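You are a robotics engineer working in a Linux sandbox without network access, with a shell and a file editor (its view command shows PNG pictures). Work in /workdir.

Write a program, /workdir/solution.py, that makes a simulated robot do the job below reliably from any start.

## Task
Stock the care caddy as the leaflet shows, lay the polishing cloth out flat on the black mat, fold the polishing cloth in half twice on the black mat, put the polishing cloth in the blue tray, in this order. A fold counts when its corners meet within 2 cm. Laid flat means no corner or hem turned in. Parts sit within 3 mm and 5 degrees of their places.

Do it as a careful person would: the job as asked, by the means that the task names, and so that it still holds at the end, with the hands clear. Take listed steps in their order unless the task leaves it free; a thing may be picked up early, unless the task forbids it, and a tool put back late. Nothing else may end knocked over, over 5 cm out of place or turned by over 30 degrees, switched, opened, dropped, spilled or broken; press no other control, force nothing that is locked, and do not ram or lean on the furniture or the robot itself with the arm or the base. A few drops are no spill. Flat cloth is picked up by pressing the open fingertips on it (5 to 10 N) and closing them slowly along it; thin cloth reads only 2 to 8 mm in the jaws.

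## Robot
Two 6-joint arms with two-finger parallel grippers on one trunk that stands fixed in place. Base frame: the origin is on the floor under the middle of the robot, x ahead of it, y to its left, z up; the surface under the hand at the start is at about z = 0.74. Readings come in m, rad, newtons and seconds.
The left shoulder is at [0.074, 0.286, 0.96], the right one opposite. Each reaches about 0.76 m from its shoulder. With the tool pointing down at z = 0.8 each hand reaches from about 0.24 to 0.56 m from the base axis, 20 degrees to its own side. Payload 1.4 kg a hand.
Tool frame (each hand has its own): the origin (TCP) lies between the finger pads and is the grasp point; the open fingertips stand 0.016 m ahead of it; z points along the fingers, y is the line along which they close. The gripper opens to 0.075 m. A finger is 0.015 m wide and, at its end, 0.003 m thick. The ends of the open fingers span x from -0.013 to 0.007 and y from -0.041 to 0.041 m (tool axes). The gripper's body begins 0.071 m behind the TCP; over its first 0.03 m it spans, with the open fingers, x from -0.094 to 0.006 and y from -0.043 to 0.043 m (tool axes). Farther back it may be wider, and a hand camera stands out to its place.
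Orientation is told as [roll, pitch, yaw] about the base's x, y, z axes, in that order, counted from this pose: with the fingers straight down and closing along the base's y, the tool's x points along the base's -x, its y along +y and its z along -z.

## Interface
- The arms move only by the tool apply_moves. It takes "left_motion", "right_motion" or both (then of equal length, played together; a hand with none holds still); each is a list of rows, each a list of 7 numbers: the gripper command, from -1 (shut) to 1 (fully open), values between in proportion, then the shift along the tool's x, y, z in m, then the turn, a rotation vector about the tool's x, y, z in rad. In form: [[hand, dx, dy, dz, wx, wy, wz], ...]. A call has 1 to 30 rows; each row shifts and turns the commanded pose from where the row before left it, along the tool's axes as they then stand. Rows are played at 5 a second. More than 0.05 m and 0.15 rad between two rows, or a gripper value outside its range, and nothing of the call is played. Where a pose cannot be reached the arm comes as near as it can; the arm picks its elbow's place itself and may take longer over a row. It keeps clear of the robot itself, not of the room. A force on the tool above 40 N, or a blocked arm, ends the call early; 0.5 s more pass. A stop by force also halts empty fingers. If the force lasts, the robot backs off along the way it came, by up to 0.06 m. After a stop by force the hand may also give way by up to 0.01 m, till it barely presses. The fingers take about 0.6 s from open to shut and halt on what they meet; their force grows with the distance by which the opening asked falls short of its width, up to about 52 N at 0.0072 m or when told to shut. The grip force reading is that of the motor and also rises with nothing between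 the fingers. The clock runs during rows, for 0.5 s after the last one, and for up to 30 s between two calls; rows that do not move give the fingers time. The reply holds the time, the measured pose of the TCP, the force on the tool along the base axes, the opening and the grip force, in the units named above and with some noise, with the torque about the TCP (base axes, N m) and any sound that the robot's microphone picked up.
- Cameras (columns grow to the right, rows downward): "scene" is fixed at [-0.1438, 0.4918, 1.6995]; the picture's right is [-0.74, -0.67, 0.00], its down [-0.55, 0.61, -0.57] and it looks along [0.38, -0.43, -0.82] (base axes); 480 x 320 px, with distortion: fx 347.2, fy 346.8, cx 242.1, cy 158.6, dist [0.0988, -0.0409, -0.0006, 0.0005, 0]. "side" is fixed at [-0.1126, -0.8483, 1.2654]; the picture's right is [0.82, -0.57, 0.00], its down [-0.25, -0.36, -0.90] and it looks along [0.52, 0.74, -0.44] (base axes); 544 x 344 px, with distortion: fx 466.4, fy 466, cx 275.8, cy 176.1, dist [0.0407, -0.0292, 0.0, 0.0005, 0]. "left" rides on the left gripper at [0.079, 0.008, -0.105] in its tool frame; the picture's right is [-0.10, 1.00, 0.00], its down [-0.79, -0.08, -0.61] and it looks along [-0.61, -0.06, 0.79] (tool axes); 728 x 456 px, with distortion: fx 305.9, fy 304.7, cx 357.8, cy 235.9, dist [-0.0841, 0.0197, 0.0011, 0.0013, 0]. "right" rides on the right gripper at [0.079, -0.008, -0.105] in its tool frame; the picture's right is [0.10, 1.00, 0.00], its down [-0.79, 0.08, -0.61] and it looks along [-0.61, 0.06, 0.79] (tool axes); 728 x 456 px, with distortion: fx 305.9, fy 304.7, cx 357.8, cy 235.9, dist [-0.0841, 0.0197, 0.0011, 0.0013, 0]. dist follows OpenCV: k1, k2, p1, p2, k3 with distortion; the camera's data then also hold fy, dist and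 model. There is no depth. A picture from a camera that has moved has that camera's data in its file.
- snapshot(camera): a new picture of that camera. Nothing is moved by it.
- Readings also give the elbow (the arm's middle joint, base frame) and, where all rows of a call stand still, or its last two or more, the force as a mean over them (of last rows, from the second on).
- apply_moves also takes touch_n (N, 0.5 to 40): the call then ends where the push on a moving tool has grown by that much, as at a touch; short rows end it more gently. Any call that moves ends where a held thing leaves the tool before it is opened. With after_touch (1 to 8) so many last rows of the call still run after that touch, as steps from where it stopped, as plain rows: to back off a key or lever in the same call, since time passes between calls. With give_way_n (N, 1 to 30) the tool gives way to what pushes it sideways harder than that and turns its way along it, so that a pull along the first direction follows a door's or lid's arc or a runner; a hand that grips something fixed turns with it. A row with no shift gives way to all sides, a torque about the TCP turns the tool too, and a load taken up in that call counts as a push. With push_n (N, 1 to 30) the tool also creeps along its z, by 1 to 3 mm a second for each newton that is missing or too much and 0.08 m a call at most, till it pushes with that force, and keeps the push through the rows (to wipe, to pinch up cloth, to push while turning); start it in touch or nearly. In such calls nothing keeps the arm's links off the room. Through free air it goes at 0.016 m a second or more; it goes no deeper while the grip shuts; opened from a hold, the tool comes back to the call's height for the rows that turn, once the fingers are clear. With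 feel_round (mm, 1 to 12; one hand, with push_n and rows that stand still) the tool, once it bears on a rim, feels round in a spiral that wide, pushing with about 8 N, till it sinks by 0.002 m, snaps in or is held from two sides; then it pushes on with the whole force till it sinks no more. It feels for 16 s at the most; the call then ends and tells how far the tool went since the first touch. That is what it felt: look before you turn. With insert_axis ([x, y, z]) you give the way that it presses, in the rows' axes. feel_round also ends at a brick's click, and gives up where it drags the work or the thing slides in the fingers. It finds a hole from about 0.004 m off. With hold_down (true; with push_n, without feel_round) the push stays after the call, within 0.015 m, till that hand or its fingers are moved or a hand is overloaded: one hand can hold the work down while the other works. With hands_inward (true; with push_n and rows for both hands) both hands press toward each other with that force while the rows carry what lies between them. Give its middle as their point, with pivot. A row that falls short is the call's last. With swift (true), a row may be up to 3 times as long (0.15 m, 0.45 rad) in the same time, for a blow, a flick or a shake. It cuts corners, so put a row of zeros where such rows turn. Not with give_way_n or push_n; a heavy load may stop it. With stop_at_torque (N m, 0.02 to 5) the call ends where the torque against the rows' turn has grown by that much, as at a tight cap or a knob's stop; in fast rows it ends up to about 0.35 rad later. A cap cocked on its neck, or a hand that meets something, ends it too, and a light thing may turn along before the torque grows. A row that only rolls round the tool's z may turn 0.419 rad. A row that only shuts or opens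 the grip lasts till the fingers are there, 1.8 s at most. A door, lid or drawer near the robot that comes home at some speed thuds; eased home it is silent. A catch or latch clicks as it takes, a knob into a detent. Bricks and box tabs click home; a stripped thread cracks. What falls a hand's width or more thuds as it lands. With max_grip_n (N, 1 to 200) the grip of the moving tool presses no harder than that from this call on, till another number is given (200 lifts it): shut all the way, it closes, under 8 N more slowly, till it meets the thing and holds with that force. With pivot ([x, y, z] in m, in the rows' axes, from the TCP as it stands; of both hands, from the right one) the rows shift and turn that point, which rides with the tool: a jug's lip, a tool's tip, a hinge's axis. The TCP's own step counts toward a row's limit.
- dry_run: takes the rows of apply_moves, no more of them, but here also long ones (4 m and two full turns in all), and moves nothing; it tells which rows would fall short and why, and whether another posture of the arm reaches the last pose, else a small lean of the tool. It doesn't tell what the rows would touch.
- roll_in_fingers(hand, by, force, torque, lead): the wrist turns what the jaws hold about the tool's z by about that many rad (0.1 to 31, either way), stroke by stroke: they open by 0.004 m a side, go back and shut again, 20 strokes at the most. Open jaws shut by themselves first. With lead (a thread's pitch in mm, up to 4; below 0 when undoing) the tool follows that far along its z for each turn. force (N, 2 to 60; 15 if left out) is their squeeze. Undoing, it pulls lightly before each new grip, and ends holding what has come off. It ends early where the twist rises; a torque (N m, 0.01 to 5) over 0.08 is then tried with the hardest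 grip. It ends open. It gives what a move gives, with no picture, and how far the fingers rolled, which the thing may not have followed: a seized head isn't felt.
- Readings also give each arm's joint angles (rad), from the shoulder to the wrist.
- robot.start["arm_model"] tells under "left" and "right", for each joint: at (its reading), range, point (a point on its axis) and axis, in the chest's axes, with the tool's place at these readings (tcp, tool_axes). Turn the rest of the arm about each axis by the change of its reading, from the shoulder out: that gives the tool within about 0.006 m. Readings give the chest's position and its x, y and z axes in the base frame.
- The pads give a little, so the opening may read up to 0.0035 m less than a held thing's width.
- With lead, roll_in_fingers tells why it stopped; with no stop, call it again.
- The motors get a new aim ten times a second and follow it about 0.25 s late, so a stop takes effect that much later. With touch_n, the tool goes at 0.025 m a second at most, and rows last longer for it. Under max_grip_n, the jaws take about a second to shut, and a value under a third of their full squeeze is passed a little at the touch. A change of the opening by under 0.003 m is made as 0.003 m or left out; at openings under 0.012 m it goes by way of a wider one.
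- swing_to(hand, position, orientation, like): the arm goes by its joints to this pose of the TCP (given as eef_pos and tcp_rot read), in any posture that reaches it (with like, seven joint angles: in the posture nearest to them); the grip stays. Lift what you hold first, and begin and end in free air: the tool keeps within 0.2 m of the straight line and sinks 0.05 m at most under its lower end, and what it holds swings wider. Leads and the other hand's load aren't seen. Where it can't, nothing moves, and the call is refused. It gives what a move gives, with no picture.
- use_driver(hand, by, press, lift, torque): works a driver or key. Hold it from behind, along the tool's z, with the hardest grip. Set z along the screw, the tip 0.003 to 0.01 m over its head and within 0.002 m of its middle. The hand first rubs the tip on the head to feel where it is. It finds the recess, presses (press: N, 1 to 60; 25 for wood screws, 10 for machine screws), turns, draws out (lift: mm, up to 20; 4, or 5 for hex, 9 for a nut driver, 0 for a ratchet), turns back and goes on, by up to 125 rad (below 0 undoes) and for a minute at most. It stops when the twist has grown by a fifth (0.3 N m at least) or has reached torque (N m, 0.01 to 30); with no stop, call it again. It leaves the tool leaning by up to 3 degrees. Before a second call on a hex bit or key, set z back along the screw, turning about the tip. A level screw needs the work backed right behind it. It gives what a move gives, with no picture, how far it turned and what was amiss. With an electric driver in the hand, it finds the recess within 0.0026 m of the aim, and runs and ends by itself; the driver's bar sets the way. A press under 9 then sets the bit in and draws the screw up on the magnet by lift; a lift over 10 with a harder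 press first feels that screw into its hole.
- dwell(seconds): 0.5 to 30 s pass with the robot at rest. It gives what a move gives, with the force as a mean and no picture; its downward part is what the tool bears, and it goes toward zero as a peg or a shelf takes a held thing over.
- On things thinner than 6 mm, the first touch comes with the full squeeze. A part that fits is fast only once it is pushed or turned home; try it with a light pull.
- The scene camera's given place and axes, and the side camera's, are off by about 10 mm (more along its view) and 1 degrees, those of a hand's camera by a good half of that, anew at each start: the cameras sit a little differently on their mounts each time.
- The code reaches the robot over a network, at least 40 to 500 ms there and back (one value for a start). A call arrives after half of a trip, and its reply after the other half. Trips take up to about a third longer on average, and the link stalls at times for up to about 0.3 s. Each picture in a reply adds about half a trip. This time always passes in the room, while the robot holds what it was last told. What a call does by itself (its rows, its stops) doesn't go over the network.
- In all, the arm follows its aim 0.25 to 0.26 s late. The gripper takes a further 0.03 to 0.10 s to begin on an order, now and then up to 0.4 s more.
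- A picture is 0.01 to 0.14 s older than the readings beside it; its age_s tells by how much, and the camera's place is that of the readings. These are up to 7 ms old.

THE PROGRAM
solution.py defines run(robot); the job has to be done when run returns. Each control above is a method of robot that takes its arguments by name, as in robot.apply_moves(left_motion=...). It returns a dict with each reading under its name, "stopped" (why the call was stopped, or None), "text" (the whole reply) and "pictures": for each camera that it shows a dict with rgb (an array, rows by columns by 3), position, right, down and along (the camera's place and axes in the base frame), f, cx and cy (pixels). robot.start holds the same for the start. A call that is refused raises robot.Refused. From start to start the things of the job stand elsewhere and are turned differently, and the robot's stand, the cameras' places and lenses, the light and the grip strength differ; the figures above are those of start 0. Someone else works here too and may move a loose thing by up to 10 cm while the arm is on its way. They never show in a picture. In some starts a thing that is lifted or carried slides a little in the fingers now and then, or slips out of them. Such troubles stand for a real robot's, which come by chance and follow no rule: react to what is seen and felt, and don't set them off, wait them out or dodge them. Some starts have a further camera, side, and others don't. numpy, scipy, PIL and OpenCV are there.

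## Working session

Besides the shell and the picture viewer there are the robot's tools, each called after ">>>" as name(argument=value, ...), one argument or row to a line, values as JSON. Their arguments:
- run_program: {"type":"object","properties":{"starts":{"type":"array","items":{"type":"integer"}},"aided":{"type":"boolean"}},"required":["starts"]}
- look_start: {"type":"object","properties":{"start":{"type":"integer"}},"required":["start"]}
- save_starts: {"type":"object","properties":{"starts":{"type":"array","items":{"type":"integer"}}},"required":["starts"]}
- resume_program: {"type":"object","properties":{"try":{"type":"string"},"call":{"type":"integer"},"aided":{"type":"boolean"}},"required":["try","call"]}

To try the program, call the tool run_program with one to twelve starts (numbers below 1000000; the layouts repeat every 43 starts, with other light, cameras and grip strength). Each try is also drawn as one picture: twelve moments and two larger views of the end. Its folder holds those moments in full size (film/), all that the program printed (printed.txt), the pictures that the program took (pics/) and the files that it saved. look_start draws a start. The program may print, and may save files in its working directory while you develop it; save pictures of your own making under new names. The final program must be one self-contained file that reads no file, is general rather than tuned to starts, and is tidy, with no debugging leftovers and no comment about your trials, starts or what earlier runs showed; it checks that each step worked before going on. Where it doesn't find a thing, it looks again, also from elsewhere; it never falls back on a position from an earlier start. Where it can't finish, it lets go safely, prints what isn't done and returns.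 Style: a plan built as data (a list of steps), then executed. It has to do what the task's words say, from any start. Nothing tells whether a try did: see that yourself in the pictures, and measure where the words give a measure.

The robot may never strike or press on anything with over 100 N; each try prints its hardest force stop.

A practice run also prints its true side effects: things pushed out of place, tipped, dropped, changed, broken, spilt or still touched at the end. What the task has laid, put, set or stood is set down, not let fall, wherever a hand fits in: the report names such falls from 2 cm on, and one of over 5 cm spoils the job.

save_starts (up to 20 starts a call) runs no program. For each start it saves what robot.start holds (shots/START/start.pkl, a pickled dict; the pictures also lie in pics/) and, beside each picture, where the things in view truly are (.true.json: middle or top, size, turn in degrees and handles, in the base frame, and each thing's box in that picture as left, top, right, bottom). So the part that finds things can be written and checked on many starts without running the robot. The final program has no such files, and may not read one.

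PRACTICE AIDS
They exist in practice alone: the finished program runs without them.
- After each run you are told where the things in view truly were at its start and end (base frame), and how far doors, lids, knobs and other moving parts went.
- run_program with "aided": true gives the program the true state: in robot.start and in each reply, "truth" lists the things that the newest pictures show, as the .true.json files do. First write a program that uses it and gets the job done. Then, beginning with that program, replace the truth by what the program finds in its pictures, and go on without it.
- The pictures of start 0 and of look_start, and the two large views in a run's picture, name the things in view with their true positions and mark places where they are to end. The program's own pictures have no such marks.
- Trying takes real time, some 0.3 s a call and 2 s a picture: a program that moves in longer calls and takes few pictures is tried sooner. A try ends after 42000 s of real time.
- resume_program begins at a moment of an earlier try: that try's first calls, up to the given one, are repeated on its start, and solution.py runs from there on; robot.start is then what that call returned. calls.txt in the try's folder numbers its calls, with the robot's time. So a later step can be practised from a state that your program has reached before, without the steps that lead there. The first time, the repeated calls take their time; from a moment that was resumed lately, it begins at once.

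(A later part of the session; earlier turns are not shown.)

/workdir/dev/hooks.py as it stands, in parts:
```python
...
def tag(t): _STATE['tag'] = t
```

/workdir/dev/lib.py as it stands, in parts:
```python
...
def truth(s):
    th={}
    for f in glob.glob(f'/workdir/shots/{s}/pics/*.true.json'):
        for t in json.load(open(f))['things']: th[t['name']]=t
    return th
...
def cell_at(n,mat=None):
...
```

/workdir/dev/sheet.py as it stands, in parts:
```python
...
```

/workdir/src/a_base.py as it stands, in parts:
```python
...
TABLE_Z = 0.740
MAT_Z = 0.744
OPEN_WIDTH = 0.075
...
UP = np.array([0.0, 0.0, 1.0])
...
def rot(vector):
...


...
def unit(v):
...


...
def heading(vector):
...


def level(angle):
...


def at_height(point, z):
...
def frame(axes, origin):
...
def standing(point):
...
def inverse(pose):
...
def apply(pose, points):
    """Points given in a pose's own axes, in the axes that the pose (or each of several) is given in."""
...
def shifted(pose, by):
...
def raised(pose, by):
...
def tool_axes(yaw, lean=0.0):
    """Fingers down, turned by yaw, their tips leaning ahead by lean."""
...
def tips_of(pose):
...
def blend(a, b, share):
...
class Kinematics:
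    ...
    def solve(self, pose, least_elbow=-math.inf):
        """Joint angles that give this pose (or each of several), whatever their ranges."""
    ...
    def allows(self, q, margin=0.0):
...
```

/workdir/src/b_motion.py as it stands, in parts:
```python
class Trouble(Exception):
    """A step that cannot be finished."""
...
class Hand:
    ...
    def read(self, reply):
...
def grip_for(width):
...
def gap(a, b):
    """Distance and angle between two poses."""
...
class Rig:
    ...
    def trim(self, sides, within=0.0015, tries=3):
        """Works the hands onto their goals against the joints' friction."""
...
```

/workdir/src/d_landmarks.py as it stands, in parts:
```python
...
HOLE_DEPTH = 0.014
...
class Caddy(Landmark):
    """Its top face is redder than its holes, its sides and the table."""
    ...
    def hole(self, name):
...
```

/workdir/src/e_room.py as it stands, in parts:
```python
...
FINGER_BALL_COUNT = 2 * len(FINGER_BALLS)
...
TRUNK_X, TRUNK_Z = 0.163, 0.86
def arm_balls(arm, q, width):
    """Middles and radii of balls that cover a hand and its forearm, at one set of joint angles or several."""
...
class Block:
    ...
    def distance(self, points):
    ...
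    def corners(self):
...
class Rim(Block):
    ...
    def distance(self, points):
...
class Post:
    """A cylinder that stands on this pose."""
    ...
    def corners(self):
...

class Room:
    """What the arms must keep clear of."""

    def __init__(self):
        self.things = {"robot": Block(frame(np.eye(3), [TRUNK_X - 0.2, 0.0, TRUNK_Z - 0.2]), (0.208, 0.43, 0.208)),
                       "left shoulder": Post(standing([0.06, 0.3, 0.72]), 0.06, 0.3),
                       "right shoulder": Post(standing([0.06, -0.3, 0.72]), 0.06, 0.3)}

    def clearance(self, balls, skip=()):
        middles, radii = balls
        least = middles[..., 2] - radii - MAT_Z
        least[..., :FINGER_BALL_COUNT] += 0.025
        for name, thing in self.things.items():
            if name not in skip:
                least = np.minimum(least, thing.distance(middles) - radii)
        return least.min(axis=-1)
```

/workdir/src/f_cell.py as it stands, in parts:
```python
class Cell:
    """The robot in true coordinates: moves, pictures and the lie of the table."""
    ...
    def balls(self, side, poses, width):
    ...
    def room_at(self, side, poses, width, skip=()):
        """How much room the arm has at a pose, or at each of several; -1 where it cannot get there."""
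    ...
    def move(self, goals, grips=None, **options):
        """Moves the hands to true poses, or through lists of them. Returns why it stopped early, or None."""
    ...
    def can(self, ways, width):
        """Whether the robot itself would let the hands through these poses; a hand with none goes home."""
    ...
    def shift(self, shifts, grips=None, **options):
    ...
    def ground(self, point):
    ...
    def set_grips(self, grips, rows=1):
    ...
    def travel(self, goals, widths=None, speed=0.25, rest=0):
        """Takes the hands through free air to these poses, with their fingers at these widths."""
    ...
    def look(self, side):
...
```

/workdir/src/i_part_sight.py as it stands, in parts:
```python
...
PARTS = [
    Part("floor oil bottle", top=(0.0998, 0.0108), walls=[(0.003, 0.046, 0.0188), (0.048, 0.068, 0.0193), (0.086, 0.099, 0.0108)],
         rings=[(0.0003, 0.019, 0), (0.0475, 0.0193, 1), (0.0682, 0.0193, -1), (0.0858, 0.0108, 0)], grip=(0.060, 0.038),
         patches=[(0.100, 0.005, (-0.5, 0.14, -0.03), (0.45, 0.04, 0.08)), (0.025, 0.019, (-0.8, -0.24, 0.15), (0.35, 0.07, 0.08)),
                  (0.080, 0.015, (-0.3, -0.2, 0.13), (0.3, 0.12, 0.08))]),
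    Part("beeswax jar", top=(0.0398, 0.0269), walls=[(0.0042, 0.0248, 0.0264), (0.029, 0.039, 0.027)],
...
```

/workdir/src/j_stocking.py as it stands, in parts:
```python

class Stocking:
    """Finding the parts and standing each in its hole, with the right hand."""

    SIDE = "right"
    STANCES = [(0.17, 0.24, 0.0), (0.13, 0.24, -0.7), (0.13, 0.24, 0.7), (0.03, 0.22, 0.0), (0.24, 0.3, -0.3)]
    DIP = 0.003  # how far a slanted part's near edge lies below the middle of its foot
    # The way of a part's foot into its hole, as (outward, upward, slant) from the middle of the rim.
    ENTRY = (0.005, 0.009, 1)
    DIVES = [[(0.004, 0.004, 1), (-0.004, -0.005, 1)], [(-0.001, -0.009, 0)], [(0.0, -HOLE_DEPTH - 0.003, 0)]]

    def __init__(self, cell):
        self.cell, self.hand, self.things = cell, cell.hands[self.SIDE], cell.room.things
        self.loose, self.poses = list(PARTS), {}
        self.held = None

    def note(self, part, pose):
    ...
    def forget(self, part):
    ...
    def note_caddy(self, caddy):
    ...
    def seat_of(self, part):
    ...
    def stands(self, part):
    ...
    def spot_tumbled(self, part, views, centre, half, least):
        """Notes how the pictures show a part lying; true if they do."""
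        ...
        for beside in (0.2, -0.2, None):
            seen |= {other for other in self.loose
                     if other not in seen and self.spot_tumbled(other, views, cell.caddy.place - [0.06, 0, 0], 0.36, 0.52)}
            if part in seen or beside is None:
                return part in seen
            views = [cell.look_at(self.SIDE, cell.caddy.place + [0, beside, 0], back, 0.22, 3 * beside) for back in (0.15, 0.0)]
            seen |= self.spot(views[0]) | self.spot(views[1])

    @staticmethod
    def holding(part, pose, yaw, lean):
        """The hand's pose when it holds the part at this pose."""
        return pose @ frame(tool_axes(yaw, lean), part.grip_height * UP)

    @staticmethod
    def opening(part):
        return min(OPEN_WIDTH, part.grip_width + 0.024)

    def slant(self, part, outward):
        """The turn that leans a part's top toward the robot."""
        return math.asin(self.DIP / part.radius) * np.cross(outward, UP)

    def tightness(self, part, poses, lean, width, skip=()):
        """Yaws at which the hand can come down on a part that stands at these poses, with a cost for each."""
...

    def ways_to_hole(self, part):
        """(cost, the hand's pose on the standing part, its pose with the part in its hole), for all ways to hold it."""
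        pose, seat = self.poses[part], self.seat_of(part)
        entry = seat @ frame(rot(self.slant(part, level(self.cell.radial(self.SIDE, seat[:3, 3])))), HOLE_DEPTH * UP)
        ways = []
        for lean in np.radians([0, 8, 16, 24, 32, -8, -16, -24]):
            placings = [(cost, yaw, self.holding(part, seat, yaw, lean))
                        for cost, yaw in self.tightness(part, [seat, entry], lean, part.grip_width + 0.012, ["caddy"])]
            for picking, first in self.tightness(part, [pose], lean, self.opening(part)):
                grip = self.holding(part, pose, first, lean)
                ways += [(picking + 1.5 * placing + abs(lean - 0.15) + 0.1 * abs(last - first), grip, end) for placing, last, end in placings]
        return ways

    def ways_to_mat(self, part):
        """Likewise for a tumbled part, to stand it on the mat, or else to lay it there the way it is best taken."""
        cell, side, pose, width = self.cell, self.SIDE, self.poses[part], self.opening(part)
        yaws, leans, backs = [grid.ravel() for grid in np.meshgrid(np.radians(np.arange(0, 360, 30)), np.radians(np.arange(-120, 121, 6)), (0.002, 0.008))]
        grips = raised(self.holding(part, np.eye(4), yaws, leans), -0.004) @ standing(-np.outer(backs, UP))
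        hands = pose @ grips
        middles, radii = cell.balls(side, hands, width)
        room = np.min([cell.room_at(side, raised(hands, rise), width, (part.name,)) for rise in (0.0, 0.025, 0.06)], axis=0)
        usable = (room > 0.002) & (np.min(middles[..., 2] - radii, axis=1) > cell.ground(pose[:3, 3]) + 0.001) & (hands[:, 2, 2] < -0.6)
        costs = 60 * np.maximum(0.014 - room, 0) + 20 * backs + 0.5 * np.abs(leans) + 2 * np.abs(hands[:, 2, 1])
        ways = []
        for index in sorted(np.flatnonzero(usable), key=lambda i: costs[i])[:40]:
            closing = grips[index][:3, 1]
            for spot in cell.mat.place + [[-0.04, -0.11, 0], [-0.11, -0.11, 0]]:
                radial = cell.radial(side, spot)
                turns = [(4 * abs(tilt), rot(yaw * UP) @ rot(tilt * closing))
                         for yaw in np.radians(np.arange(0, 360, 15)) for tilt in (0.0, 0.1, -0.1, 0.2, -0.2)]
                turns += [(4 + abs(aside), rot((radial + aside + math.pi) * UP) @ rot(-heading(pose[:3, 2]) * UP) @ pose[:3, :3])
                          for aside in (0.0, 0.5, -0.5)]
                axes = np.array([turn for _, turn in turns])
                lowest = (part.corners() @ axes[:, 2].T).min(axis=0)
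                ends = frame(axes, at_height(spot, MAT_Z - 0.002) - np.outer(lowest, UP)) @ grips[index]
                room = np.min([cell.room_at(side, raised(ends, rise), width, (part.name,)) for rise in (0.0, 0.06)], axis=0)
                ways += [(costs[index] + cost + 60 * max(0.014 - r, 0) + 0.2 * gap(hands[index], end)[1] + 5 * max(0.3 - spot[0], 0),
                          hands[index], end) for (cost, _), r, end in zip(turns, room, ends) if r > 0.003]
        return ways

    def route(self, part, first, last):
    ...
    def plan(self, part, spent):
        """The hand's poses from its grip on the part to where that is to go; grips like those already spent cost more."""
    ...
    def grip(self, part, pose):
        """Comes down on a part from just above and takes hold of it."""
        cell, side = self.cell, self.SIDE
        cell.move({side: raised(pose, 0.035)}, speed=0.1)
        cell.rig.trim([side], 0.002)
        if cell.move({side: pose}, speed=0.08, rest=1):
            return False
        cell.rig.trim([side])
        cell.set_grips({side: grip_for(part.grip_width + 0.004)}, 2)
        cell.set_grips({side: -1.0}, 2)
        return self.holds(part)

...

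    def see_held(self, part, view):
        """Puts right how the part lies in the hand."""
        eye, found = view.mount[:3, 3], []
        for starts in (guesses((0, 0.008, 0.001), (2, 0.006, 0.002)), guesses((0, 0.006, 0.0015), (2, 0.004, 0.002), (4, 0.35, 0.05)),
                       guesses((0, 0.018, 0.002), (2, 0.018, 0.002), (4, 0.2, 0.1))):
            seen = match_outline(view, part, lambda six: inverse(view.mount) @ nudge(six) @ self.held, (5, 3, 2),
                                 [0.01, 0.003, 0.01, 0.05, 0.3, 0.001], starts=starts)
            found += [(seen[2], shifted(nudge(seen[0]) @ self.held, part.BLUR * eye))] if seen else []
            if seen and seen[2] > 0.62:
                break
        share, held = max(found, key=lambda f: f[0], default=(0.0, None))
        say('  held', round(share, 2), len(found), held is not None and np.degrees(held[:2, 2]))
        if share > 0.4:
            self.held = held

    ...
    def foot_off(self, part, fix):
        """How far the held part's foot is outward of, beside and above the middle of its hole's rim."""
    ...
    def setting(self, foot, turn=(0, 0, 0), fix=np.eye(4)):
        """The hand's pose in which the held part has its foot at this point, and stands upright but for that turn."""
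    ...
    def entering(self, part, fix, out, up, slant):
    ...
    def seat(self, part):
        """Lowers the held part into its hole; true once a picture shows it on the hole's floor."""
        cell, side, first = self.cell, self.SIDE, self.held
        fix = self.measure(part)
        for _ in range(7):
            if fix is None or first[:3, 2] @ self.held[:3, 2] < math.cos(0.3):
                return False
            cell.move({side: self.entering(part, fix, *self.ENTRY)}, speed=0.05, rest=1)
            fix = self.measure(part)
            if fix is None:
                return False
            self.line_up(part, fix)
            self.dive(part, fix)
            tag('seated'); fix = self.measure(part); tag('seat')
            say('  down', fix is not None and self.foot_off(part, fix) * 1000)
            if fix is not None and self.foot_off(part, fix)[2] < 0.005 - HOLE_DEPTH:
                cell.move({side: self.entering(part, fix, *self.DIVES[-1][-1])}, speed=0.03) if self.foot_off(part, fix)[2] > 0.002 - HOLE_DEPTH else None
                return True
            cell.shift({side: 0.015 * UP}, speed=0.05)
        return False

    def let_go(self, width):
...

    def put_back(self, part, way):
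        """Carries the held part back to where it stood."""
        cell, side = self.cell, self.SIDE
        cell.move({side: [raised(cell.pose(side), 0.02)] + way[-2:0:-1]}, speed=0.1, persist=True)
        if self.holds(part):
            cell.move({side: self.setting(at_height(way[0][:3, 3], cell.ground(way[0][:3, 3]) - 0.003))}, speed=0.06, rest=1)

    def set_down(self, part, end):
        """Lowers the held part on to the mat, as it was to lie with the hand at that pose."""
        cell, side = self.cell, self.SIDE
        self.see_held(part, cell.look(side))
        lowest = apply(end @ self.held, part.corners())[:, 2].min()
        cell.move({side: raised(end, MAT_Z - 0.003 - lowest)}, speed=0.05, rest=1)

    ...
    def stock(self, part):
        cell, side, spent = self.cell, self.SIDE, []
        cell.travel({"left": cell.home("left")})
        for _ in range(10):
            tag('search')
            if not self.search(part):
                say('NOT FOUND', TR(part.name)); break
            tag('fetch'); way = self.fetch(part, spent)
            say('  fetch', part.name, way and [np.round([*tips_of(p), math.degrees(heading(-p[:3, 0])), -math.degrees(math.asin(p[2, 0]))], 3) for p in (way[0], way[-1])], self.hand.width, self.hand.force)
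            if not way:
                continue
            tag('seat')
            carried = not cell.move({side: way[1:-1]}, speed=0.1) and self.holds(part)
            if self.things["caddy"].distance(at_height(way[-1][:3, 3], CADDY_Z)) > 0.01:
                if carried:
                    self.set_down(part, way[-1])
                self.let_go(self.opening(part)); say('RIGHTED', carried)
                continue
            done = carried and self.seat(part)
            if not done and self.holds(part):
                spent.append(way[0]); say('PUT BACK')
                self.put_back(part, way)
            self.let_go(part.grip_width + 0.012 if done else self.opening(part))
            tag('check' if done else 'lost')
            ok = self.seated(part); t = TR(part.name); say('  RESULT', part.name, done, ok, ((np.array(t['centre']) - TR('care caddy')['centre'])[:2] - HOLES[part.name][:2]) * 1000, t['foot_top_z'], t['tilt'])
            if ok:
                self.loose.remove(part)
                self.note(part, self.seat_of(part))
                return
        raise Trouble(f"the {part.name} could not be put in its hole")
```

```bash
cd /workdir; grep -E "beeswax|mat " runs/052_start28/log.txt | cut -c1-220; cat > dev/t_plan.py <<'E'
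from lib import *
import time
say=lambda *a:None
Cell.can=lambda *a:True
def setup(n,dx=0):
    c=cell_at(n); t=truth(n); m=c.mat.place; c.caddy=Caddy([m[0]+.07+dx,m[1]-.325,0]); c.room.things['leaflet']=Block(frame(rot([0,0.32,0]),[m[0]+0.29,m[1]-0.24,0.855]),(0.05,0.23,0.16))
    for s,h in c.hands.items(): c.room.things[s+' bench']=Block(frame(np.eye(3),[.5,m[1]+h.sign*.79,.72]),(.4,.2,.1))
    k=Stocking(c); k.note_caddy(c.caddy)
    if not all(p.name in t for p in PARTS): return None
    for p in PARTS: k.note(p,standing(at_height(t[p.name]['centre'],TABLE_Z)+[dx,0,0]))
    return c,k
if sys.argv[1]=='up':
  for n in range(43):
    if not setup(n): print(n,'missing'); continue
    c,k=setup(n,float(sys.argv[2])); out=[]; t0=time.time()
    for p in PARTS:
        try:
            w=k.plan(p,[]); out.append((round(-math.degrees(math.asin(w[0][2,0]))),round((w[1][2,3]-w[0][2,3])*1000),round(1000*float(c.room_at('right',w[0],k.opening(p),(p.name,))))))
        except Trouble as e: out.append(('FAIL',k.poses[p][:2,3]))
        k.loose.remove(p); k.note(p,k.seat_of(p))
    if 'FAIL' in str(out) or len(sys.argv)>3: print(n,out,round(time.time()-t0,1))
else:
  rng=np.random.default_rng(0)
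  for n in range(43):
    if not setup(n): continue
    c,k=setup(n); i=n%5; p=PARTS[i]
    for q in PARTS[:i]: k.loose.remove(q); k.note(q,k.seat_of(q))
    mid=(k.poses[p][:3,3]+k.seat_of(p)[:3,3])/2; k.forget(p)
    while True:
        a=rng.uniform(-3.14,3.14); tilt=math.radians(105 if i==2 else 90); R=rot(tilt*level(a+math.pi/2))@rot(a*UP); ctr=at_height(mid+rng.normal(0,.05,3),TABLE_Z+(0.019 if i==2 else p.radius)); P=frame(R,ctr-p.height/2*R[:,2])
        if min(t.distance(apply(P,p.corners())).min() for nm,t in k.things.items() if 'bench' not in nm)>0.0: break
    k.note(p,P); t0=time.time()
    try:
        w=k.plan(p,[]); E=w[-1]@inverse(w[0])@P
        print(n,p.name[:5],ctr[:2].round(2),round(math.degrees(a)),'pick lean',round(-math.degrees(math.asin(w[0][2,0]))),'end lean',round(-math.degrees(math.asin(w[-1][2,0]))),'yaw',round(math.degrees(heading(-w[-1][:3,0]))),'tilt',round(math.degrees(math.acos(min(E[2,2],1)))),E[:2,3].round(2),round(w[1][2,3],3),round(time.time()-t0,1))
    except Trouble: print(n,p.name[:5],ctr[:2].round(2),round(math.degrees(a)),'FAIL',len(k.ways_to_mat(p)),{nm:round(t.distance(apply(P,p.corners())).min(),3) for nm,t in k.things.items() if nm!=p.name and t.distance(apply(P,p.corners())).min()<.03},round(time.time()-t0,1))
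E
./py dev/t_plan.py up 0 & ./py dev/t_plan.py down; wait; echo; ./py dev/t_plan.py up -0.015
```

```text
[12 t12.1 r38] mat [ 0.343  0.031 -0.015] [0.353, 0.03, 0.744] [ 0.408 -0.299 -0.012] [0.287 0.399 0.033]
[47 t59.2 r128] beeswax jar {'light': [-16.0, -2.0], 'felt ': [-17.0, -3.0], 'beesw': [-14.0, -1.0], 'dark ': [-14.0, -6.0]}
[47 t59.2 r130] TROUBLE there is no clear way to carry the beeswax jar
0 floor [ 0.38 -0.41] -18 FAIL 0 {'caddy': np.float64(0.004), 'felt buffer': np.float64(0.016), 'light stain pot': np.float64(0.021)} 0.3
1 beesw [ 0.42 -0.26] -34 FAIL 0 {'caddy': np.float64(0.014)} 1.0
2 felt  [ 0.29 -0.14] -72 pick lean 21 end lean 21 yaw 52 tilt 105 [0.31 0.02] 0.805 0.7
3 light [ 0.29 -0.28] -49 pick lean -12 end lean -12 yaw 38 tilt 90 [ 0.34 -0.08] 0.805 0.4
4 dark  [ 0.26 -0.18] -21 FAIL 0 {} 0.4
5 floor [ 0.23 -0.44] 48 FAIL 0 {'beeswax jar': np.float64(0.0), 'light stain pot': np.float64(0.029)} 0.4
6 beesw [ 0.35 -0.41] 104 pick lean -42 end lean 48 yaw 90 tilt 0 [ 0.36 -0.18] 0.81 2.7
7 felt  [ 0.29 -0.49] 167 pick lean -3 end lean -3 yaw 41 tilt 105 [ 0.31 -0.08] 0.806 0.5
8 light [ 0.38 -0.32] 37 pick lean -24 end lean 55 yaw 30 tilt 11 [ 0.41 -0.18] 0.804 0.6
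9 dark  [ 0.35 -0.47] 121 pick lean 42 end lean -48 yaw -105 tilt 0 [ 0.36 -0.23] 0.798 0.8
10 floor [ 0.42 -0.54] -27 FAIL 0 {'caddy': np.float64(0.01), 'beeswax jar': np.float64(0.009), 'light stain pot': np.float64(0.013)} 1.3
11 beesw [ 0.37 -0.28] 73 FAIL 0 {'caddy': np.float64(0.007)} 0.3
12 felt  [ 0.36 -0.23] -146 pick lean 45 end lean -49 yaw -30 tilt 11 [ 0.29 -0.03] 0.833 0.5
13 light [ 0.47 -0.45] -26 FAIL 0 {'caddy': np.float64(0.019)} 0.5
14 dark  [ 0.39 -0.36] 156 pick lean 42 end lean -48 yaw -30 tilt 0 [ 0.29 -0.03] 0.803 0.3
15 floor [ 0.38 -0.21] 131 pick lean 42 end lean -48 yaw -45 tilt 0 [ 0.34 -0.08] 0.803 1.3
16 beesw [ 0.43 -0.5 ] -149 pick lean 48 end lean -42 yaw -15 tilt 0 [ 0.29 -0.13] 0.81 1.3
17 felt  [ 0.31 -0.38] 53 pick lean -3 end lean -3 yaw 25 tilt 105 [ 0.31 -0.18] 0.806 0.4
18 light [ 0.37 -0.32] 27 FAIL 0 {'caddy': np.float64(0.006), 'felt buffer': np.float64(0.025)} 0.3
19 dark  [ 0.38 -0.44] -125 pick lean 42 end lean -48 yaw 105 tilt 0 [ 0.39 -0.13] 0.798 1.3
20 floor [ 0.37 -0.44] -96 FAIL 0 {'caddy': np.float64(0.007), 'beeswax jar': np.float64(0.017)} 0.3
21 beesw [ 0.32 -0.41] 117 pick lean -42 end lean 48 yaw 90 tilt 0 [ 0.36 -0.13] 0.81 1.0
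22 felt  [ 0.3  -0.33] -102 pick lean 9 end lean 9 yaw 47 tilt 105 [ 0.31 -0.03] 0.836 0.7
23 light [ 0.32 -0.52] -156 pick lean 30 end lean -49 yaw 75 tilt 11 [ 0.31 -0.23] 0.804 0.6
24 dark  [ 0.32 -0.56] -74 FAIL 0 {'right bench': np.float64(0.024)} 0.3
25 floor [ 0.46 -0.54] 21 FAIL 0 {'dark stain pot': np.float64(0.007)} 0.5
26 beesw [ 0.52 -0.43] 16 FAIL 0 {'caddy': np.float64(0.011)} 0.3
27 felt  [ 0.52 -0.42] 120 pick lean 21 end lean 21 yaw 32 tilt 105 [ 0.41 -0.08] 0.835 0.4
28 light [ 0.32 -0.35] -22 FAIL 0 {'caddy': np.float64(0.009)} 0.4
29 dark  [ 0.31 -0.4 ] -73 pick lean -30 end lean 54 yaw -45 tilt 6 [ 0.36 -0.08] 0.799 1.0
30 floor [ 0.35 -0.12] -110 pick lean 42 end lean -48 yaw -30 tilt 0 [ 0.31 -0.03] 0.803 0.8
31 beesw [ 0.59 -0.39] -19 FAIL 0 {'caddy': np.float64(0.025)} 0.6
32 felt  [ 0.36 -0.32] 62 pick lean 3 end lean 3 yaw 32 tilt 105 [ 0.41 -0.08] 0.806 0.6
33 light [ 0.27 -0.3 ] -45 pick lean -30 end lean 54 yaw -45 tilt 6 [ 0.31 -0.08] 0.804 0.4
34 dark  [ 0.32 -0.33] -100 pick lean 42 end lean -48 yaw -30 tilt 0 [ 0.31 -0.08] 0.798 0.9
35 floor [ 0.47 -0.27] 32 FAIL 0 {'caddy': np.float64(0.014)} 1.1
36 beesw [ 0.41 -0.3 ] 92 pick lean 48 end lean -42 yaw -45 tilt 0 [ 0.34 -0.13] 0.81 1.3
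37 felt  [ 0.35 -0.43] -138 pick lean 45 end lean -54 yaw 105 tilt 6 [ 0.36 -0.18] 0.803 0.8
38 light [ 0.38 -0.47] -28 FAIL 0 {} 1.1
39 dark  [ 0.29 -0.59] 44 pick lean 24 end lean -55 yaw -105 tilt 11 [ 0.31 -0.23] 0.804 1.0
40 floor [ 0.45 -0.19] 9 FAIL 0 {} 1.0
41 beesw [ 0.39 -0.36] 136 FAIL 0 {'felt buffer': np.float64(0.013)} 0.3
42 felt  [ 0.4 -0.3] -66 pick lean 9 end lean 9 yaw 31 tilt 105 [ 0.34 -0.13] 0.806 0.5

28 [(8, 42, 24), ('FAIL', array([ 0.195, -0.298])), (24, 42, 30), (-16, 42, 20), (8, 42, 18)] 3.1
30 [(8, 42, 16), (-16, 42, 16), (24, 42, 34), (-16, 42, 11), ('FAIL', array([ 0.179, -0.335]))] 0.4
33 [(8, 42, 22), (8, 42, 20), ('FAIL', array([ 0.18 , -0.436])), (8, 42, 18), (-16, 42, 15)] 8.2
```

```bash
cd /workdir; cat > /tmp/t.py <<'E'
import sys; sys.argv=['x','none']
exec(open('/workdir/dev/t_plan.py').read().split("if sys.argv[1]")[0])
for n,i in ((28,1),(30,4),(33,2)):
  for dx in (0,-0.015):
    c,k=setup(n,dx); p=PARTS[i]
    for q in PARTS[:i]: k.loose.remove(q); k.note(q,k.seat_of(q))
    print(n,dx,k.poses[p][:3,3],len(k.ways_to_hole(p)))
    for lean in (0,-8,-16,-24,-32):
        radial=c.radial('right',k.poses[p][:3,3]); yaws=radial+np.radians(np.arange(-105,106,15)); out=[]
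        for y in yaws:
            G=np.array([raised(k.holding(p,k.poses[p],y,math.radians(lean)),r) for r in (0,.025,.06)]); q=c.hands['right'].arm.solve(G)
            if not c.arms['right'].allows(q).all():
                R=c.hands['right'].arm.range; out.append('  j%d '%np.argmax(np.maximum(R[:,0]-q,q-R[:,1]).max(0))); continue
            m,r=arm_balls(c.hands['right'].arm,q,k.opening(p)); d={nm:(t.distance(m)-r).min() for nm,t in k.things.items() if nm!=p.name}; nm=min(d,key=d.get); out.append(f'{nm[:2]}{d[nm]*1000:3.0f}')
        print('  ',lean,' '.join(out))
E
./py /tmp/t.py
```

```text
28 0 [ 0.21  -0.298  0.74 ] 72
   0 ro-32 ro-22 ro-20 ro-14 ro -5 ro -3 ri-15 ri-21 ri-15 ro -3 ro -6 ro-14 ro-20 ro-23 ro-33
   -8 ro-34 ro-22 ro-18 ro-10 ro  0 ro  8 ri  0 ri -4 ri -0 fe  6 ro -1 ro-11 ro-18 ro-23 ro-35
   -16 ro-35 ro-22 ro-16 ro -6 ro  5 ro 11 ro 16 ri 14 fe  4 fe  1 ro  4 ro -7 ro-17 ro-23 ro-37
   -24 ro-37 ro-22 ro-14 fe -4 ro  3 li 10 fe 12 fe  6 fe -1 fe -5 fe  2 ro -4 ro-15 ro-23 ro-39
   -32 ro-38 ro-22 ro-12 fe -7 fe -4 fe -1 fe -2 fe -3 fe -4 fe -7 ro  2 ro -2 ro-13 ro-23 ro-40
28 -0.015 [ 0.195 -0.298  0.74 ] 26
   0 ro-47 ro-37 ro-35 ro-28 ro-20 ri-11 ri-29 ri-36 ri-29 ri-11 ro-21 ro-29 ro-35 ro-38 ro-48
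   -8 ro-49 ro-37 ro-33 ro-25 ro-14 ri -3 ri-15 ri-19 ri-15 ro -4 ro-16 ro-26 ro-33 ro-38 ro-50
   -16 ro-50 ro-37 ro-31 ro-21 ro-10 ro -4 ri  2 ri -1 ri  2 ro -5 ro-11 ro-22 ro-32 ro-38 ro-52
   -24 ro-52 ro-37 ro-29 ro-18 ro-12 ro -5 ro  3 fe  6 fe -1 ro -6 ro-12 ro-19 ro-30 ro-38 ro-54
   -32 ro-53 ro-37 ro-27 ro-16 ro-12 ro -6 fe -2 fe -3 fe -4 fe -7 ro-13 ro-17 ro-28 ro-38 ro-55
30 0 [ 0.194 -0.335  0.74 ] 60
   0 ro-46 ro-38 ro-28 ro-25 ro-21 ro-14 ri-25 ri-33 ri-26 ri -8 ro -5 ro-14 ro-21 ro-26 ro-28
   -8 ro-49 ro-40 ro-28 ro-24 ro-17 ro -8 ri-11 ri-16 ri-11 ri  0 ro  1 ro -9 ro-17 ro-24 ro-29
   -16 ro-52 ro-41 ro-28 ro-22 ro-13 ro -4 ro  0 ri  2 ri  5 ro  6 ro -0 ro -4 ro-14 ro-22 ro-29
   -24 ro-54 ro-46 ro-28 ro-20 ro-10 ro -5 ro -1 ro  5 ro 11 ro  4 ro -1 ro -6 ro-11 ro-20 ro-29
   -32 ro-60 ro-45 ro-28 ro-18 ro -8 ro -6 ro -2 ro  3 ro 10 ro  3 ro -3 ro -6 ro -9 ro-19 ro-29
30 -0.015 [ 0.179 -0.335  0.74 ] 0
   0 ro-47 ro-46 ro-44 ro-41 ro-36 ro-29 ri-39 ri-47 ri-39 ri-20 ro-19 ro-28 ro-35 ro-40 ro-43
   -8 ro-53 ro-53 ro-44 ro-39 ro-33 ro-24 ri-25 ri-30 ri-25 ri-13 ro-13 ro-23 ro-31 ro-38 ro-43
   -16 ro-61 ro-58 ro-44 ro-38 ro-30 ro-20 ro-15 ri-12 ri -9 ro -9 ro-14 ro-19 ro-28 ro-36 ro-43
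   -24 ro-69 ro-57 ro-44 ro-36 ro-26 ro-21 ro-17 ro-11 ro -5 ro-10 ro-16 ro-20 ro-24 ro-34 ro-42
   -32 ro-70 ro-55 ro-44 ro-35 ro-24 ro-22 ro-18 ro-12 ro -6 ro-11 ro-17 ro-21 ro-23 ro-33 ro-42
33 0 [ 0.195 -0.436  0.74 ] 117
   0 ro-27 ro-22 ro-22 ro-12 ro -3 ro  4 ro  5 ro  5 ro  5 ro  5 ro  6 ro  6 ro -4 ro-13 ro-20
   -8 ro-24 ro-23 ro-16 ro -7 ro -3 ro  4 ro 11 ro 16 ro 16 ro 16 ro 15 ro  9 ro  2 ro -8 ro-16
   -16 ro-24 ro-21 ro-12 ro -6 ro -4 ro  3 ro 10 ro 17 ro 23 ro 21 ro 14 ro  7 ro  1 ro -3 ro-13
   -24 ro-27 ro-17 ro -9 ro -6 ro -6 ri -2 ri  0 ri 10 ro 22 ro 19 ro 12 ro  5 ro -0 ro -4 ro -9
   -32 ro-24 ro-15 ro-10 ri-10 ro -6 ri-10 ri -6 ri  5 ro 21 ro 18 ro 11 ro  4 ro -1 ro -5 ro -6
33 -0.015 [ 0.18  -0.436  0.74 ] 73
   0 ro-29 ro-32 ro-24 ro-15 ro -5 ro  0 ro  1 ro  2 ro  2 ro  2 ro  1 ro -7 ro-17 ro-26 ro-31
   -8 ro-30 ro-28 ro-18 ro-11 ro -4 ro  3 ro 10 ro 13 ro 13 ro  9 ro  2 ro -5 ro-11 ro-20 ro-29
   -16 ro-33 ro-23 ro-16 ro-13 ro -6 ro  1 ro  8 ro 15 ro 15 ro  8 ro  0 ro -7 ro-13 ro-16 ro-26
   -24 ro-30 ro-19 ro-16 ro-14 ro -8 ri -2 ri -1 ri  7 ro 13 ro  6 ro -1 ro -8 ro-14 ro-16 ro-22
   -32 ro-27 ro-18 ro-16 ro-15 ro -9 ri -9 ri -7 ri  2 ro 12 ro  5 ro -3 ro -9 ro-15 ro-15 ro-19
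```

```bash
cd /workdir; python3 - <<'E'
p='src/e_room.py'; s=open(p).read()
a=s.index('class Room:')
s=s[:a]+'''class Room:
    """What the arms must keep clear of; slack is how far they may come into the margin round the robot's own body."""

    BODY = {"robot": Block(standing([TRUNK_X - 0.2, 0.0, TRUNK_Z - 0.2]), (0.208, 0.43, 0.208)),
            "left shoulder": Post(standing([0.06, 0.3, 0.72]), 0.06, 0.3), "right shoulder": Post(standing([0.06, -0.3, 0.72]), 0.06, 0.3)}

    def __init__(self):
        self.things, self.slack = dict(self.BODY), 0.0

    def distance(self, points, skip=()):
        return np.min([thing.distance(points) + self.slack * (name in self.BODY)
                       for name, thing in self.things.items() if name not in skip], axis=0)

    def clearance(self, balls, skip=()):
        middles, radii = balls
        height = middles[..., 2] - MAT_Z
        height[..., :FINGER_BALL_COUNT] += 0.025
        return np.min(np.minimum(height, self.distance(middles, skip)) - radii, axis=-1)
'''
open(p,'w').write(s)

p='src/j_stocking.py'; s=open(p).read()
s=s.replace('''class Stocking:
''','''class Carry:
    """A way to move a part: the hand's poses at both ends and between, the part's width there and the opening for it."""

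    def __init__(self, cost, grip, end, width, opening):
        self.cost, self.grip, self.end, self.width, self.opening = cost, grip, end, width, opening
        self.stations = None


class Stocking:
''',1)
a=s.index('    @staticmethod\n    def opening'); b=s.index('    def slant(')
s=s[:a]+s[b:]
a=s.index('    def ways_to_hole'); b=s.index('    def see_held')
s=s[:a]+'''    def ways_to_hole(self, part):
        """All ways to carry a standing part into its hole."""
        pose, seat, opening = self.poses[part], self.seat_of(part), min(OPEN_WIDTH, part.grip_width + 0.024)
        entry = seat @ frame(rot(self.slant(part, level(self.cell.radial(self.SIDE, seat[:3, 3])))), HOLE_DEPTH * UP)
        ways = []
        for lean in np.radians([0, 8, 16, 24, 32, -8, -16, -24]):
            placings = [(cost, yaw, self.holding(part, seat, yaw, lean))
                        for cost, yaw in self.tightness(part, [seat, entry], lean, part.grip_width + 0.012, ["caddy"])]
            for picking, first in self.tightness(part, [pose], lean, opening):
                grip = self.holding(part, pose, first, lean)
                ways += [Carry(picking + 1.5 * placing + abs(lean - 0.15) + 0.1 * abs(last - first), grip, end, part.grip_width, opening)
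                         for placing, last, end in placings]
        return ways

    def tumbled_grips(self, part):
        """The likeliest grips on a tumbled part, across it or end to end, as (cost, pose in its axes, width, opening)."""
        cell, side, pose = self.cell, self.SIDE, self.poses[part]
        yaws, leans, backs = map(np.ravel, np.meshgrid(np.radians(np.arange(0, 360, 30)), np.radians(np.arange(-180, 180, 6)), (0.002, 0.008)))
        hands = frame(tool_axes(yaws, leans), np.zeros(3)) @ standing(-np.outer(backs, UP))
        kinds = [(0.5 * np.abs(leans), standing((part.grip_height - 0.004) * UP), part.grip_width),
                 (2 + 99 * np.abs(np.sin(yaws)), frame(rot([math.pi / 2, 0, 0]), part.height / 2 * UP), part.height)]
        kinds += [(2 + 0.5 * np.abs(leans), standing((low + high) / 2 * UP), 2 * radius)
                  for low, high, radius in part.walls if 2 * radius < part.grip_width - 0.01]
        found = []
        for cost, centre, width in kinds:
            for spare in [spare for spare in (0.021, 0.008) if width + spare <= OPEN_WIDTH + 1e-6]:
                poses = pose @ centre @ hands
                middles, radii = cell.balls(side, poses, width + spare)
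                room = np.min([cell.room_at(side, raised(poses, rise), width + spare, [part.name]) for rise in (0.0, 0.025, 0.06)], axis=0)
                free = (np.min(middles[..., 2] - radii, axis=1) > cell.ground(pose[:3, 3]) + 0.001) & (poses[:, 2, 2] < -0.6)
                costs = cost + 100 * np.maximum(0.014 - room, 0) + 20 * backs + 2 * np.abs(poses[:, 2, 1]) - 90 * spare
                found += [(costs[i], centre @ hands[i], width, width + spare) for i in np.flatnonzero(free & (room > -0.002) & (costs < 9))]
        return sorted(found, key=lambda f: f[0])[:40]

    def ways_to_mat(self, part):
        """Ways to stand a tumbled part on the mat, or else to lay it there the way it is best taken."""
        cell, side, pose, ways = self.cell, self.SIDE, self.poses[part], []
        for picking, grip, width, opening in self.tumbled_grips(part):
            for spot in cell.mat.place + [[-0.04, -0.11, 0], [-0.11, -0.11, 0]]:
                inward = cell.radial(side, spot) + math.pi
                turns = [(4 * abs(tilt), rot(yaw * UP) @ rot(tilt * grip[:3, 1])) for yaw in np.radians(np.arange(0, 360, 15))
                         for tilt in (0.0, 0.1, -0.1, 0.2, -0.2) if abs(grip[2, 1]) < 0.5]
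                turns += [(4 + 0.2 * abs(aside), rot((inward + aside - heading(pose[:3, 2])) * UP) @ pose[:3, :3])
                          for aside in (0.0, 0.8, -0.8, 1.6, -1.6)]
                axes = np.array([turn for _, turn in turns])
                lowest = (part.corners() @ axes[:, 2].T).min(axis=0)
                ends = frame(axes, at_height(spot, MAT_Z - 0.002) - np.outer(lowest, UP)) @ grip
                room = np.min([cell.room_at(side, raised(ends, rise), opening, [part.name]) for rise in (0.0, 0.06)], axis=0)
                ways += [Carry(picking + cost + 60 * max(0.014 - r, 0) + 0.2 * gap(pose @ grip, end)[1] + 5 * max(0.3 - spot[0], 0),
                               pose @ grip, end, width, opening) for (cost, _), r, end in zip(turns, room, ends) if r > 0.003]
        return ways

    def route(self, part, way):
        """Poses that carry the part from above its grip to above its end, as low as the way is clear; or None."""
        points = apply(inverse(way.grip) @ self.poses[part], part.corners())
        aside = np.cross(UP, unit((way.end - way.grip)[:3, 3] * [1, 1, 0]))
        for height, detour in sorted(((h, d) for h in (0.782, 0.812, 0.835, 0.865) for d in (0, 0.05, -0.05, 0.1, -0.1)),
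                                     key=lambda choice: choice[0] + 0.2 * abs(choice[1])):
            stations = [raised(pose, max(0.0, height - apply(pose, points)[:, 2].min()))
                        for pose in (way.grip, shifted(blend(way.grip, way.end, 0.5), detour * aside), way.end)]
            fine = np.vstack([blend(a, b, np.linspace(0, 1, 10)) for a, b in zip(stations, stations[1:])])
            room = self.cell.room_at(self.SIDE, fine, way.width, [part.name])
            clear = self.cell.room.distance(apply(fine, points), [part.name]).min(axis=1)
            if all(space.min() > max(0.0, min(0.012, space[0] - 0.001, space[-1] - 0.001)) for space in (room, clear)):
                return stations
        return None

    def choose(self, part, spent):
        """The cheapest way to carry the part that the robot can go, or None; grips like those already spent cost more."""
        ways, refused = self.ways_to_hole(part) if self.stands(part) else self.ways_to_mat(part), []
        for way in sorted(ways, key=lambda way: way.cost + sum(gap(way.grip, pose)[1] < 0.2 for pose in spent))[:300]:
            way.stations = not any(np.array_equal(way.grip, pose) for pose in refused) and self.route(part, way)
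            if way.stations and not self.cell.can({self.SIDE: [raised(way.grip, 0.06), shifted(way.grip, [-0.004, 0, -0.002])]}, way.opening):
                refused.append(way.grip)
            elif way.stations and self.cell.can({self.SIDE: way.stations + [way.end]}, way.width):
                return way
        return None

    def plan(self, part, spent):
        for slack in (0.0, 0.012, 0.025):
            self.cell.room.slack = slack
            way = self.choose(part, spent)
            self.cell.room.slack = 0.0
            if way:
                return way
        raise Trouble(f"there is no clear way to carry the {part.name}")

    def holds(self):
        return abs(self.hand.width - self.way.width + 0.001) < 0.007 and self.hand.grip < -0.9

    def grip(self):
        """Comes down on a part from just above and takes hold of it."""
        cell, side = self.cell, self.SIDE
        cell.move({side: raised(self.way.grip, 0.035)}, speed=0.1)
        cell.rig.trim([side], 0.002)
        if cell.move({side: self.way.grip}, speed=0.08, rest=1):
            return False
        cell.rig.trim([side])
        cell.set_grips({side: grip_for(self.way.width + 0.004)}, 2)
        cell.set_grips({side: -1.0}, 2)
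        return self.holds()

    def fetch(self, part, spent):
        """Plans a way for the part and takes hold of it; false if it is no longer where it was."""
        cell, side = self.cell, self.SIDE
        for _ in range(4):
            known, stood = dict(self.poses), self.stands(part)
            way = self.way = self.plan(part, spent)
            cell.travel({side: raised(way.grip, 0.06)}, {side: way.opening}, rest=1)
            view = cell.look(side)
            if part not in self.spot(view) and (stood or not self.spot_tumbled(part, [view], way.grip[:3, 3], 0.05, 0.35)):
                break
            gripped = apply(inverse(known[part]), way.grip[:3, 3]) * UP
            moves = {other: apply(pose, gripped) - apply(known.get(other, np.eye(4)), gripped) for other, pose in self.poses.items()}
            if np.linalg.norm(list(moves.values()), axis=1).max() < 0.015 and known[part][:3, 2] @ self.poses[part][:3, 2] > 0.97:
                way.grip, way.stations[0] = shifted(way.grip, moves[part]), shifted(way.stations[0], moves[part])
                if not self.grip():
                    self.let_go(way.opening)
                    break
                self.held = inverse(cell.pose(side)) @ self.poses[part]
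                self.held[1, 3] -= apply(self.held, gripped)[1]
                self.forget(part)
                return True
        spent.append(way.grip)
        return False

'''+s[b:]
s=s.replace('self.holds(part)','self.holds()').replace('        self.held = None\n','        self.way = self.held = None\n')
s=s.replace('''    def put_back(self, part, way):
        """Carries the held part back to where it stood."""
        cell, side = self.cell, self.SIDE
        cell.move({side: [raised(cell.pose(side), 0.02)] + way[-2:0:-1]}, speed=0.1, persist=True)
        if self.holds():
            cell.move({side: self.setting(at_height(way[0][:3, 3], cell.ground(way[0][:3, 3]) - 0.003))}, speed=0.06, rest=1)
''','''    def put_back(self):
        """Carries the held part back to where it stood."""
        cell, side, spot = self.cell, self.SIDE, self.way.grip[:3, 3]
        cell.move({side: [raised(cell.pose(side), 0.02)] + self.way.stations[::-1]}, speed=0.1, persist=True)
        if self.holds():
            cell.move({side: self.setting(at_height(spot, cell.ground(spot) - 0.003))}, speed=0.06, rest=1)
''')
s=s.replace('''    def set_down(self, part, end):
        """Lowers the held part on to the mat, as it was to lie with the hand at that pose."""
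        cell, side = self.cell, self.SIDE
''','''    def set_down(self, part):
        """Lowers the held part on to the mat."""
        cell, side, end = self.cell, self.SIDE, self.way.end
''')
a=s.index("            tag('fetch'); way = "); b=s.index("            tag('check' if")
s=s[:a]+'''            tag('fetch'); got = self.fetch(part, spent); way = self.way
            say('  fetch', part.name, got, [np.round([*tips_of(p), math.degrees(heading(-p[:3, 0])), -math.degrees(math.asin(p[2, 0]))], 3) for p in (way.grip, way.end)], self.hand.width, way.opening)
            if not got:
                continue
            tag('seat')
            carried = not cell.move({side: way.stations}, speed=0.1) and self.holds()
            if cell.ground(way.end[:3, 3]) == MAT_Z:
                if carried:
                    self.set_down(part)
                self.let_go(way.opening); say('RIGHTED', carried)
                continue
            done = carried and self.seat(part)
            if not done and self.holds():
                spent.append(way.grip); say('PUT BACK')
                self.put_back()
            self.let_go(way.width + 0.012 if done else way.opening)
'''+s[b:]
s=s.replace('''                cell.move({side: self.entering(part, fix, *self.DIVES[-1][-1])}, speed=0.03) if self.foot_off(part, fix)[2] > 0.002 - HOLE_DEPTH else None
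''','''                if self.foot_off(part, fix)[2] > 0.002 - HOLE_DEPTH:
                    cell.shift({side: -0.004 * UP}, speed=0.03)
''')
open(p,'w').write(s)
p='dev/t_plan.py'; s=open(p).read()
s=s.replace("w=k.plan(p,[]);","W=k.plan(p,[]); w=[W.grip]+W.stations+[W.end];").replace("k.opening(p)","W.opening").replace("round(w[1][2,3],3),","round(w[1][2,3],3),round(W.width,3),round(W.opening,3),")
open(p,'w').write(s)
E
./py dev/t_plan.py up -0.015 & ./py dev/t_plan.py down | cut -c1-150; wait
```

```text
0 floor [ 0.38 -0.41] -18 pick lean -18 end lean 66 yaw 45 tilt 6 [ 0.31 -0.08] 0.803 0.022 0.043 2.5
1 beesw [ 0.42 -0.26] -34 pick lean 6 end lean 6 yaw -57 tilt 90 [ 0.34 -0.13] 0.811 0.054 0.075 2.1
2 felt  [ 0.29 -0.14] -72 pick lean 27 end lean 27 yaw 98 tilt 105 [0.31 0.02] 0.805 0.03 0.051 2.1
3 light [ 0.29 -0.28] -49 pick lean -12 end lean -12 yaw 38 tilt 90 [ 0.34 -0.08] 0.805 0.03 0.051 2.0
4 dark  [ 0.26 -0.18] -21 pick lean -6 end lean -6 yaw -47 tilt 90 [ 0.31 -0.08] 0.805 0.03 0.051 1.3
5 floor [ 0.23 -0.44] 48 pick lean -6 end lean -6 yaw -66 tilt 90 [ 0.31 -0.18] 0.833 0.038 0.059 1.6
6 beesw [ 0.35 -0.41] 104 pick lean -42 end lean 48 yaw 90 tilt 0 [ 0.36 -0.18] 0.81 0.054 0.075 2.4
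7 felt  [ 0.29 -0.49] 167 pick lean -3 end lean -3 yaw 41 tilt 105 [ 0.31 -0.08] 0.806 0.03 0.051 1.9
8 light [ 0.38 -0.32] 37 pick lean -24 end lean 55 yaw 30 tilt 11 [ 0.41 -0.18] 0.804 0.03 0.051 1.9
9 dark  [ 0.35 -0.47] 121 pick lean 42 end lean -48 yaw -105 tilt 0 [ 0.36 -0.23] 0.798 0.03 0.051 2.0
10 floor [ 0.42 -0.54] -27 pick lean 30 end lean 30 yaw -74 tilt 90 [ 0.34 -0.23] 0.838 0.038 0.059 2.3
11 beesw [ 0.37 -0.28] 73 pick lean -26 end lean 54 yaw 30 tilt 6 [ 0.36 -0.03] 0.815 0.054 0.062 1.3
12 felt  [ 0.36 -0.23] -146 pick lean 45 end lean -49 yaw -30 tilt 11 [ 0.29 -0.03] 0.833 0.03 0.051 2.0
13 light [ 0.47 -0.45] -26 pick lean 42 end lean 42 yaw -61 tilt 90 [ 0.39 -0.13] 0.803 0.03 0.051 1.7
14 dark  [ 0.39 -0.36] 156 pick lean 42 end lean -48 yaw -30 tilt 0 [ 0.29 -0.03] 0.803 0.03 0.051 1.6
15 floor [ 0.38 -0.21] 131 pick lean 42 end lean -48 yaw -45 tilt 0 [ 0.34 -0.08] 0.803 0.038 0.059 2.4
16 beesw [ 0.43 -0.5 ] -149 pick lean 48 end lean -42 yaw -15 tilt 0 [ 0.29 -0.13] 0.81 0.054 0.075 2.3
17 felt  [ 0.31 -0.38] 53 pick lean 9 end lean 9 yaw -66 tilt 105 [ 0.31 -0.18] 0.806 0.03 0.051 2.1
18 light [ 0.37 -0.32] 27 pick lean 42 end lean 42 yaw -59 tilt 90 [ 0.36 -0.13] 0.803 0.03 0.051 1.5
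19 dark  [ 0.38 -0.44] -125 pick lean 42 end lean -48 yaw 105 tilt 0 [ 0.39 -0.13] 0.798 0.03 0.051 2.3
20 floor [ 0.37 -0.44] -96 pick lean -42 end lean 48 yaw -60 tilt 0 [ 0.36 -0.18] 0.807 0.038 0.059 2.6
21 beesw [ 0.32 -0.41] 117 pick lean -42 end lean 48 yaw 90 tilt 0 [ 0.36 -0.13] 0.81 0.054 0.075 2.6
22 felt  [ 0.3  -0.33] -102 pick lean -39 end lean 55 yaw 45 tilt 11 [ 0.31 -0.03] 0.857 0.03 0.051 2.6
23 light [ 0.32 -0.52] -156 pick lean 24 end lean -55 yaw 75 tilt 11 [ 0.31 -0.23] 0.804 0.03 0.051 2.3
24 dark  [ 0.32 -0.56] -74 pick lean 42 end lean 42 yaw -59 tilt 90 [ 0.36 -0.13] 0.798 0.03 0.051 1.7
25 floor [ 0.46 -0.54] 21 pick lean 0 end lean 0 yaw 107 tilt 90 [ 0.41 -0.18] 0.833 0.038 0.059 2.6
26 beesw [ 0.52 -0.43] 16 pick lean -12 end lean -12 yaw -52 tilt 90 [ 0.34 -0.08] 0.847 0.04 0.061 4.2
27 felt  [ 0.52 -0.42] 120 pick lean 39 end lean -55 yaw -60 tilt 11 [ 0.34 -0.08] 0.804 0.03 0.051 1.5
28 light [ 0.32 -0.35] -22 pick lean 30 end lean 30 yaw -47 tilt 90 [ 0.31 -0.08] 0.804 0.03 0.051 1.8
29 dark  [ 0.31 -0.4 ] -73 pick lean -30 end lean 54 yaw -45 tilt 6 [ 0.36 -0.08] 0.799 0.03 0.051 2.5
30 floor [ 0.35 -0.12] -110 pick lean 42 end lean -48 yaw -30 tilt 0 [ 0.31 -0.03] 0.803 0.038 0.059 3.0
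31 beesw [ 0.59 -0.39] -19 pick lean 18 end lean 18 yaw -49 tilt 90 [ 0.39 -0.03] 0.811 0.054 0.075 2.2
32 felt  [ 0.36 -0.32] 62 pick lean -27 end lean -27 yaw 120 tilt 105 [ 0.41 -0.08] 0.805 0.03 0.051 2.3
33 light [ 0.27 -0.3 ] -45 pick lean -24 end lean 55 yaw -45 tilt 11 [ 0.31 -0.08] 0.804 0.03 0.051 1.8
34 dark  [ 0.32 -0.33] -100 pick lean 42 end lean -48 yaw -30 tilt 0 [ 0.31 -0.08] 0.798 0.03 0.051 2.3
35 floor [ 0.47 -0.27] 32 pick lean -6 end lean 73 yaw 30 tilt 11 [ 0.41 -0.18] 0.803 0.022 0.043 2.3
36 beesw [ 0.41 -0.3 ] 92 pick lean 48 end lean -42 yaw -45 tilt 0 [ 0.34 -0.13] 0.81 0.054 0.075 2.3
37 felt  [ 0.35 -0.43] -138 pick lean 45 end lean -54 yaw 105 tilt 6 [ 0.36 -0.18] 0.803 0.03 0.051 2.2
38 light [ 0.38 -0.47] -28 pick lean 0 end lean 0 yaw -65 tilt 90 [ 0.34 -0.18] 0.799 0.03 0.051 1.7
39 dark  [ 0.29 -0.59] 44 pick lean 24 end lean -55 yaw -105 tilt 11 [ 0.31 -0.23] 0.804 0.03 0.051 2.2
40 floor [ 0.45 -0.19] 9 pick lean -6 end lean -6 yaw -100 tilt 90 [ 0.31 -0.13] 0.803 0.038 0.059 2.2
41 beesw [ 0.39 -0.36] 136 pick lean 48 end lean -42 yaw -45 tilt 0 [ 0.39 -0.13] 0.814 0.054 0.075 1.4
42 felt  [ 0.4 -0.3] -66 pick lean -3 end lean -3 yaw -63 tilt 105 [ 0.41 -0.13] 0.806 0.03 0.051 2.5
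```

```bash
cd /workdir; cat >> dev/t_plan.py <<'E'
    for j in range(4):
        if E[2,2]>.97: break
        ax=E[:3,2]; k.note(p,frame(rot(math.acos(ax[2])*unit(np.cross(UP,ax)))@rot(heading(ax)*UP),E[:3,3])); W=k.plan(p,[]); E=W.end@inverse(W.grip)@k.poses[p]
        print('     then',round(math.degrees(heading(ax))),round(math.degrees(math.acos(min(E[2,2],1)))))
E
./py dev/t_plan.py down | cut -c1-40 | awk '/then/{printf " |%s %s",$2,$3; next} {printf "\n%s %s",$1,$2}' | grep '|'
```

```text
1 beesw |-57 6
2 felt |-82 11
3 light |-142 0
4 dark |-47 11
5 floor |114 0
7 felt |-139 105 |-139 105 |-139 105 |-139 105
10 floor |-74 0
13 light |-61 6
17 felt |114 11
18 light |-59 11
24 dark |-59 11
25 floor |107 0
26 beesw |-142 0
28 light |-47 11
31 beesw |-49 0
32 felt |120 11
38 light |-65 6
40 floor |-100 0
42 felt |-63 11
```

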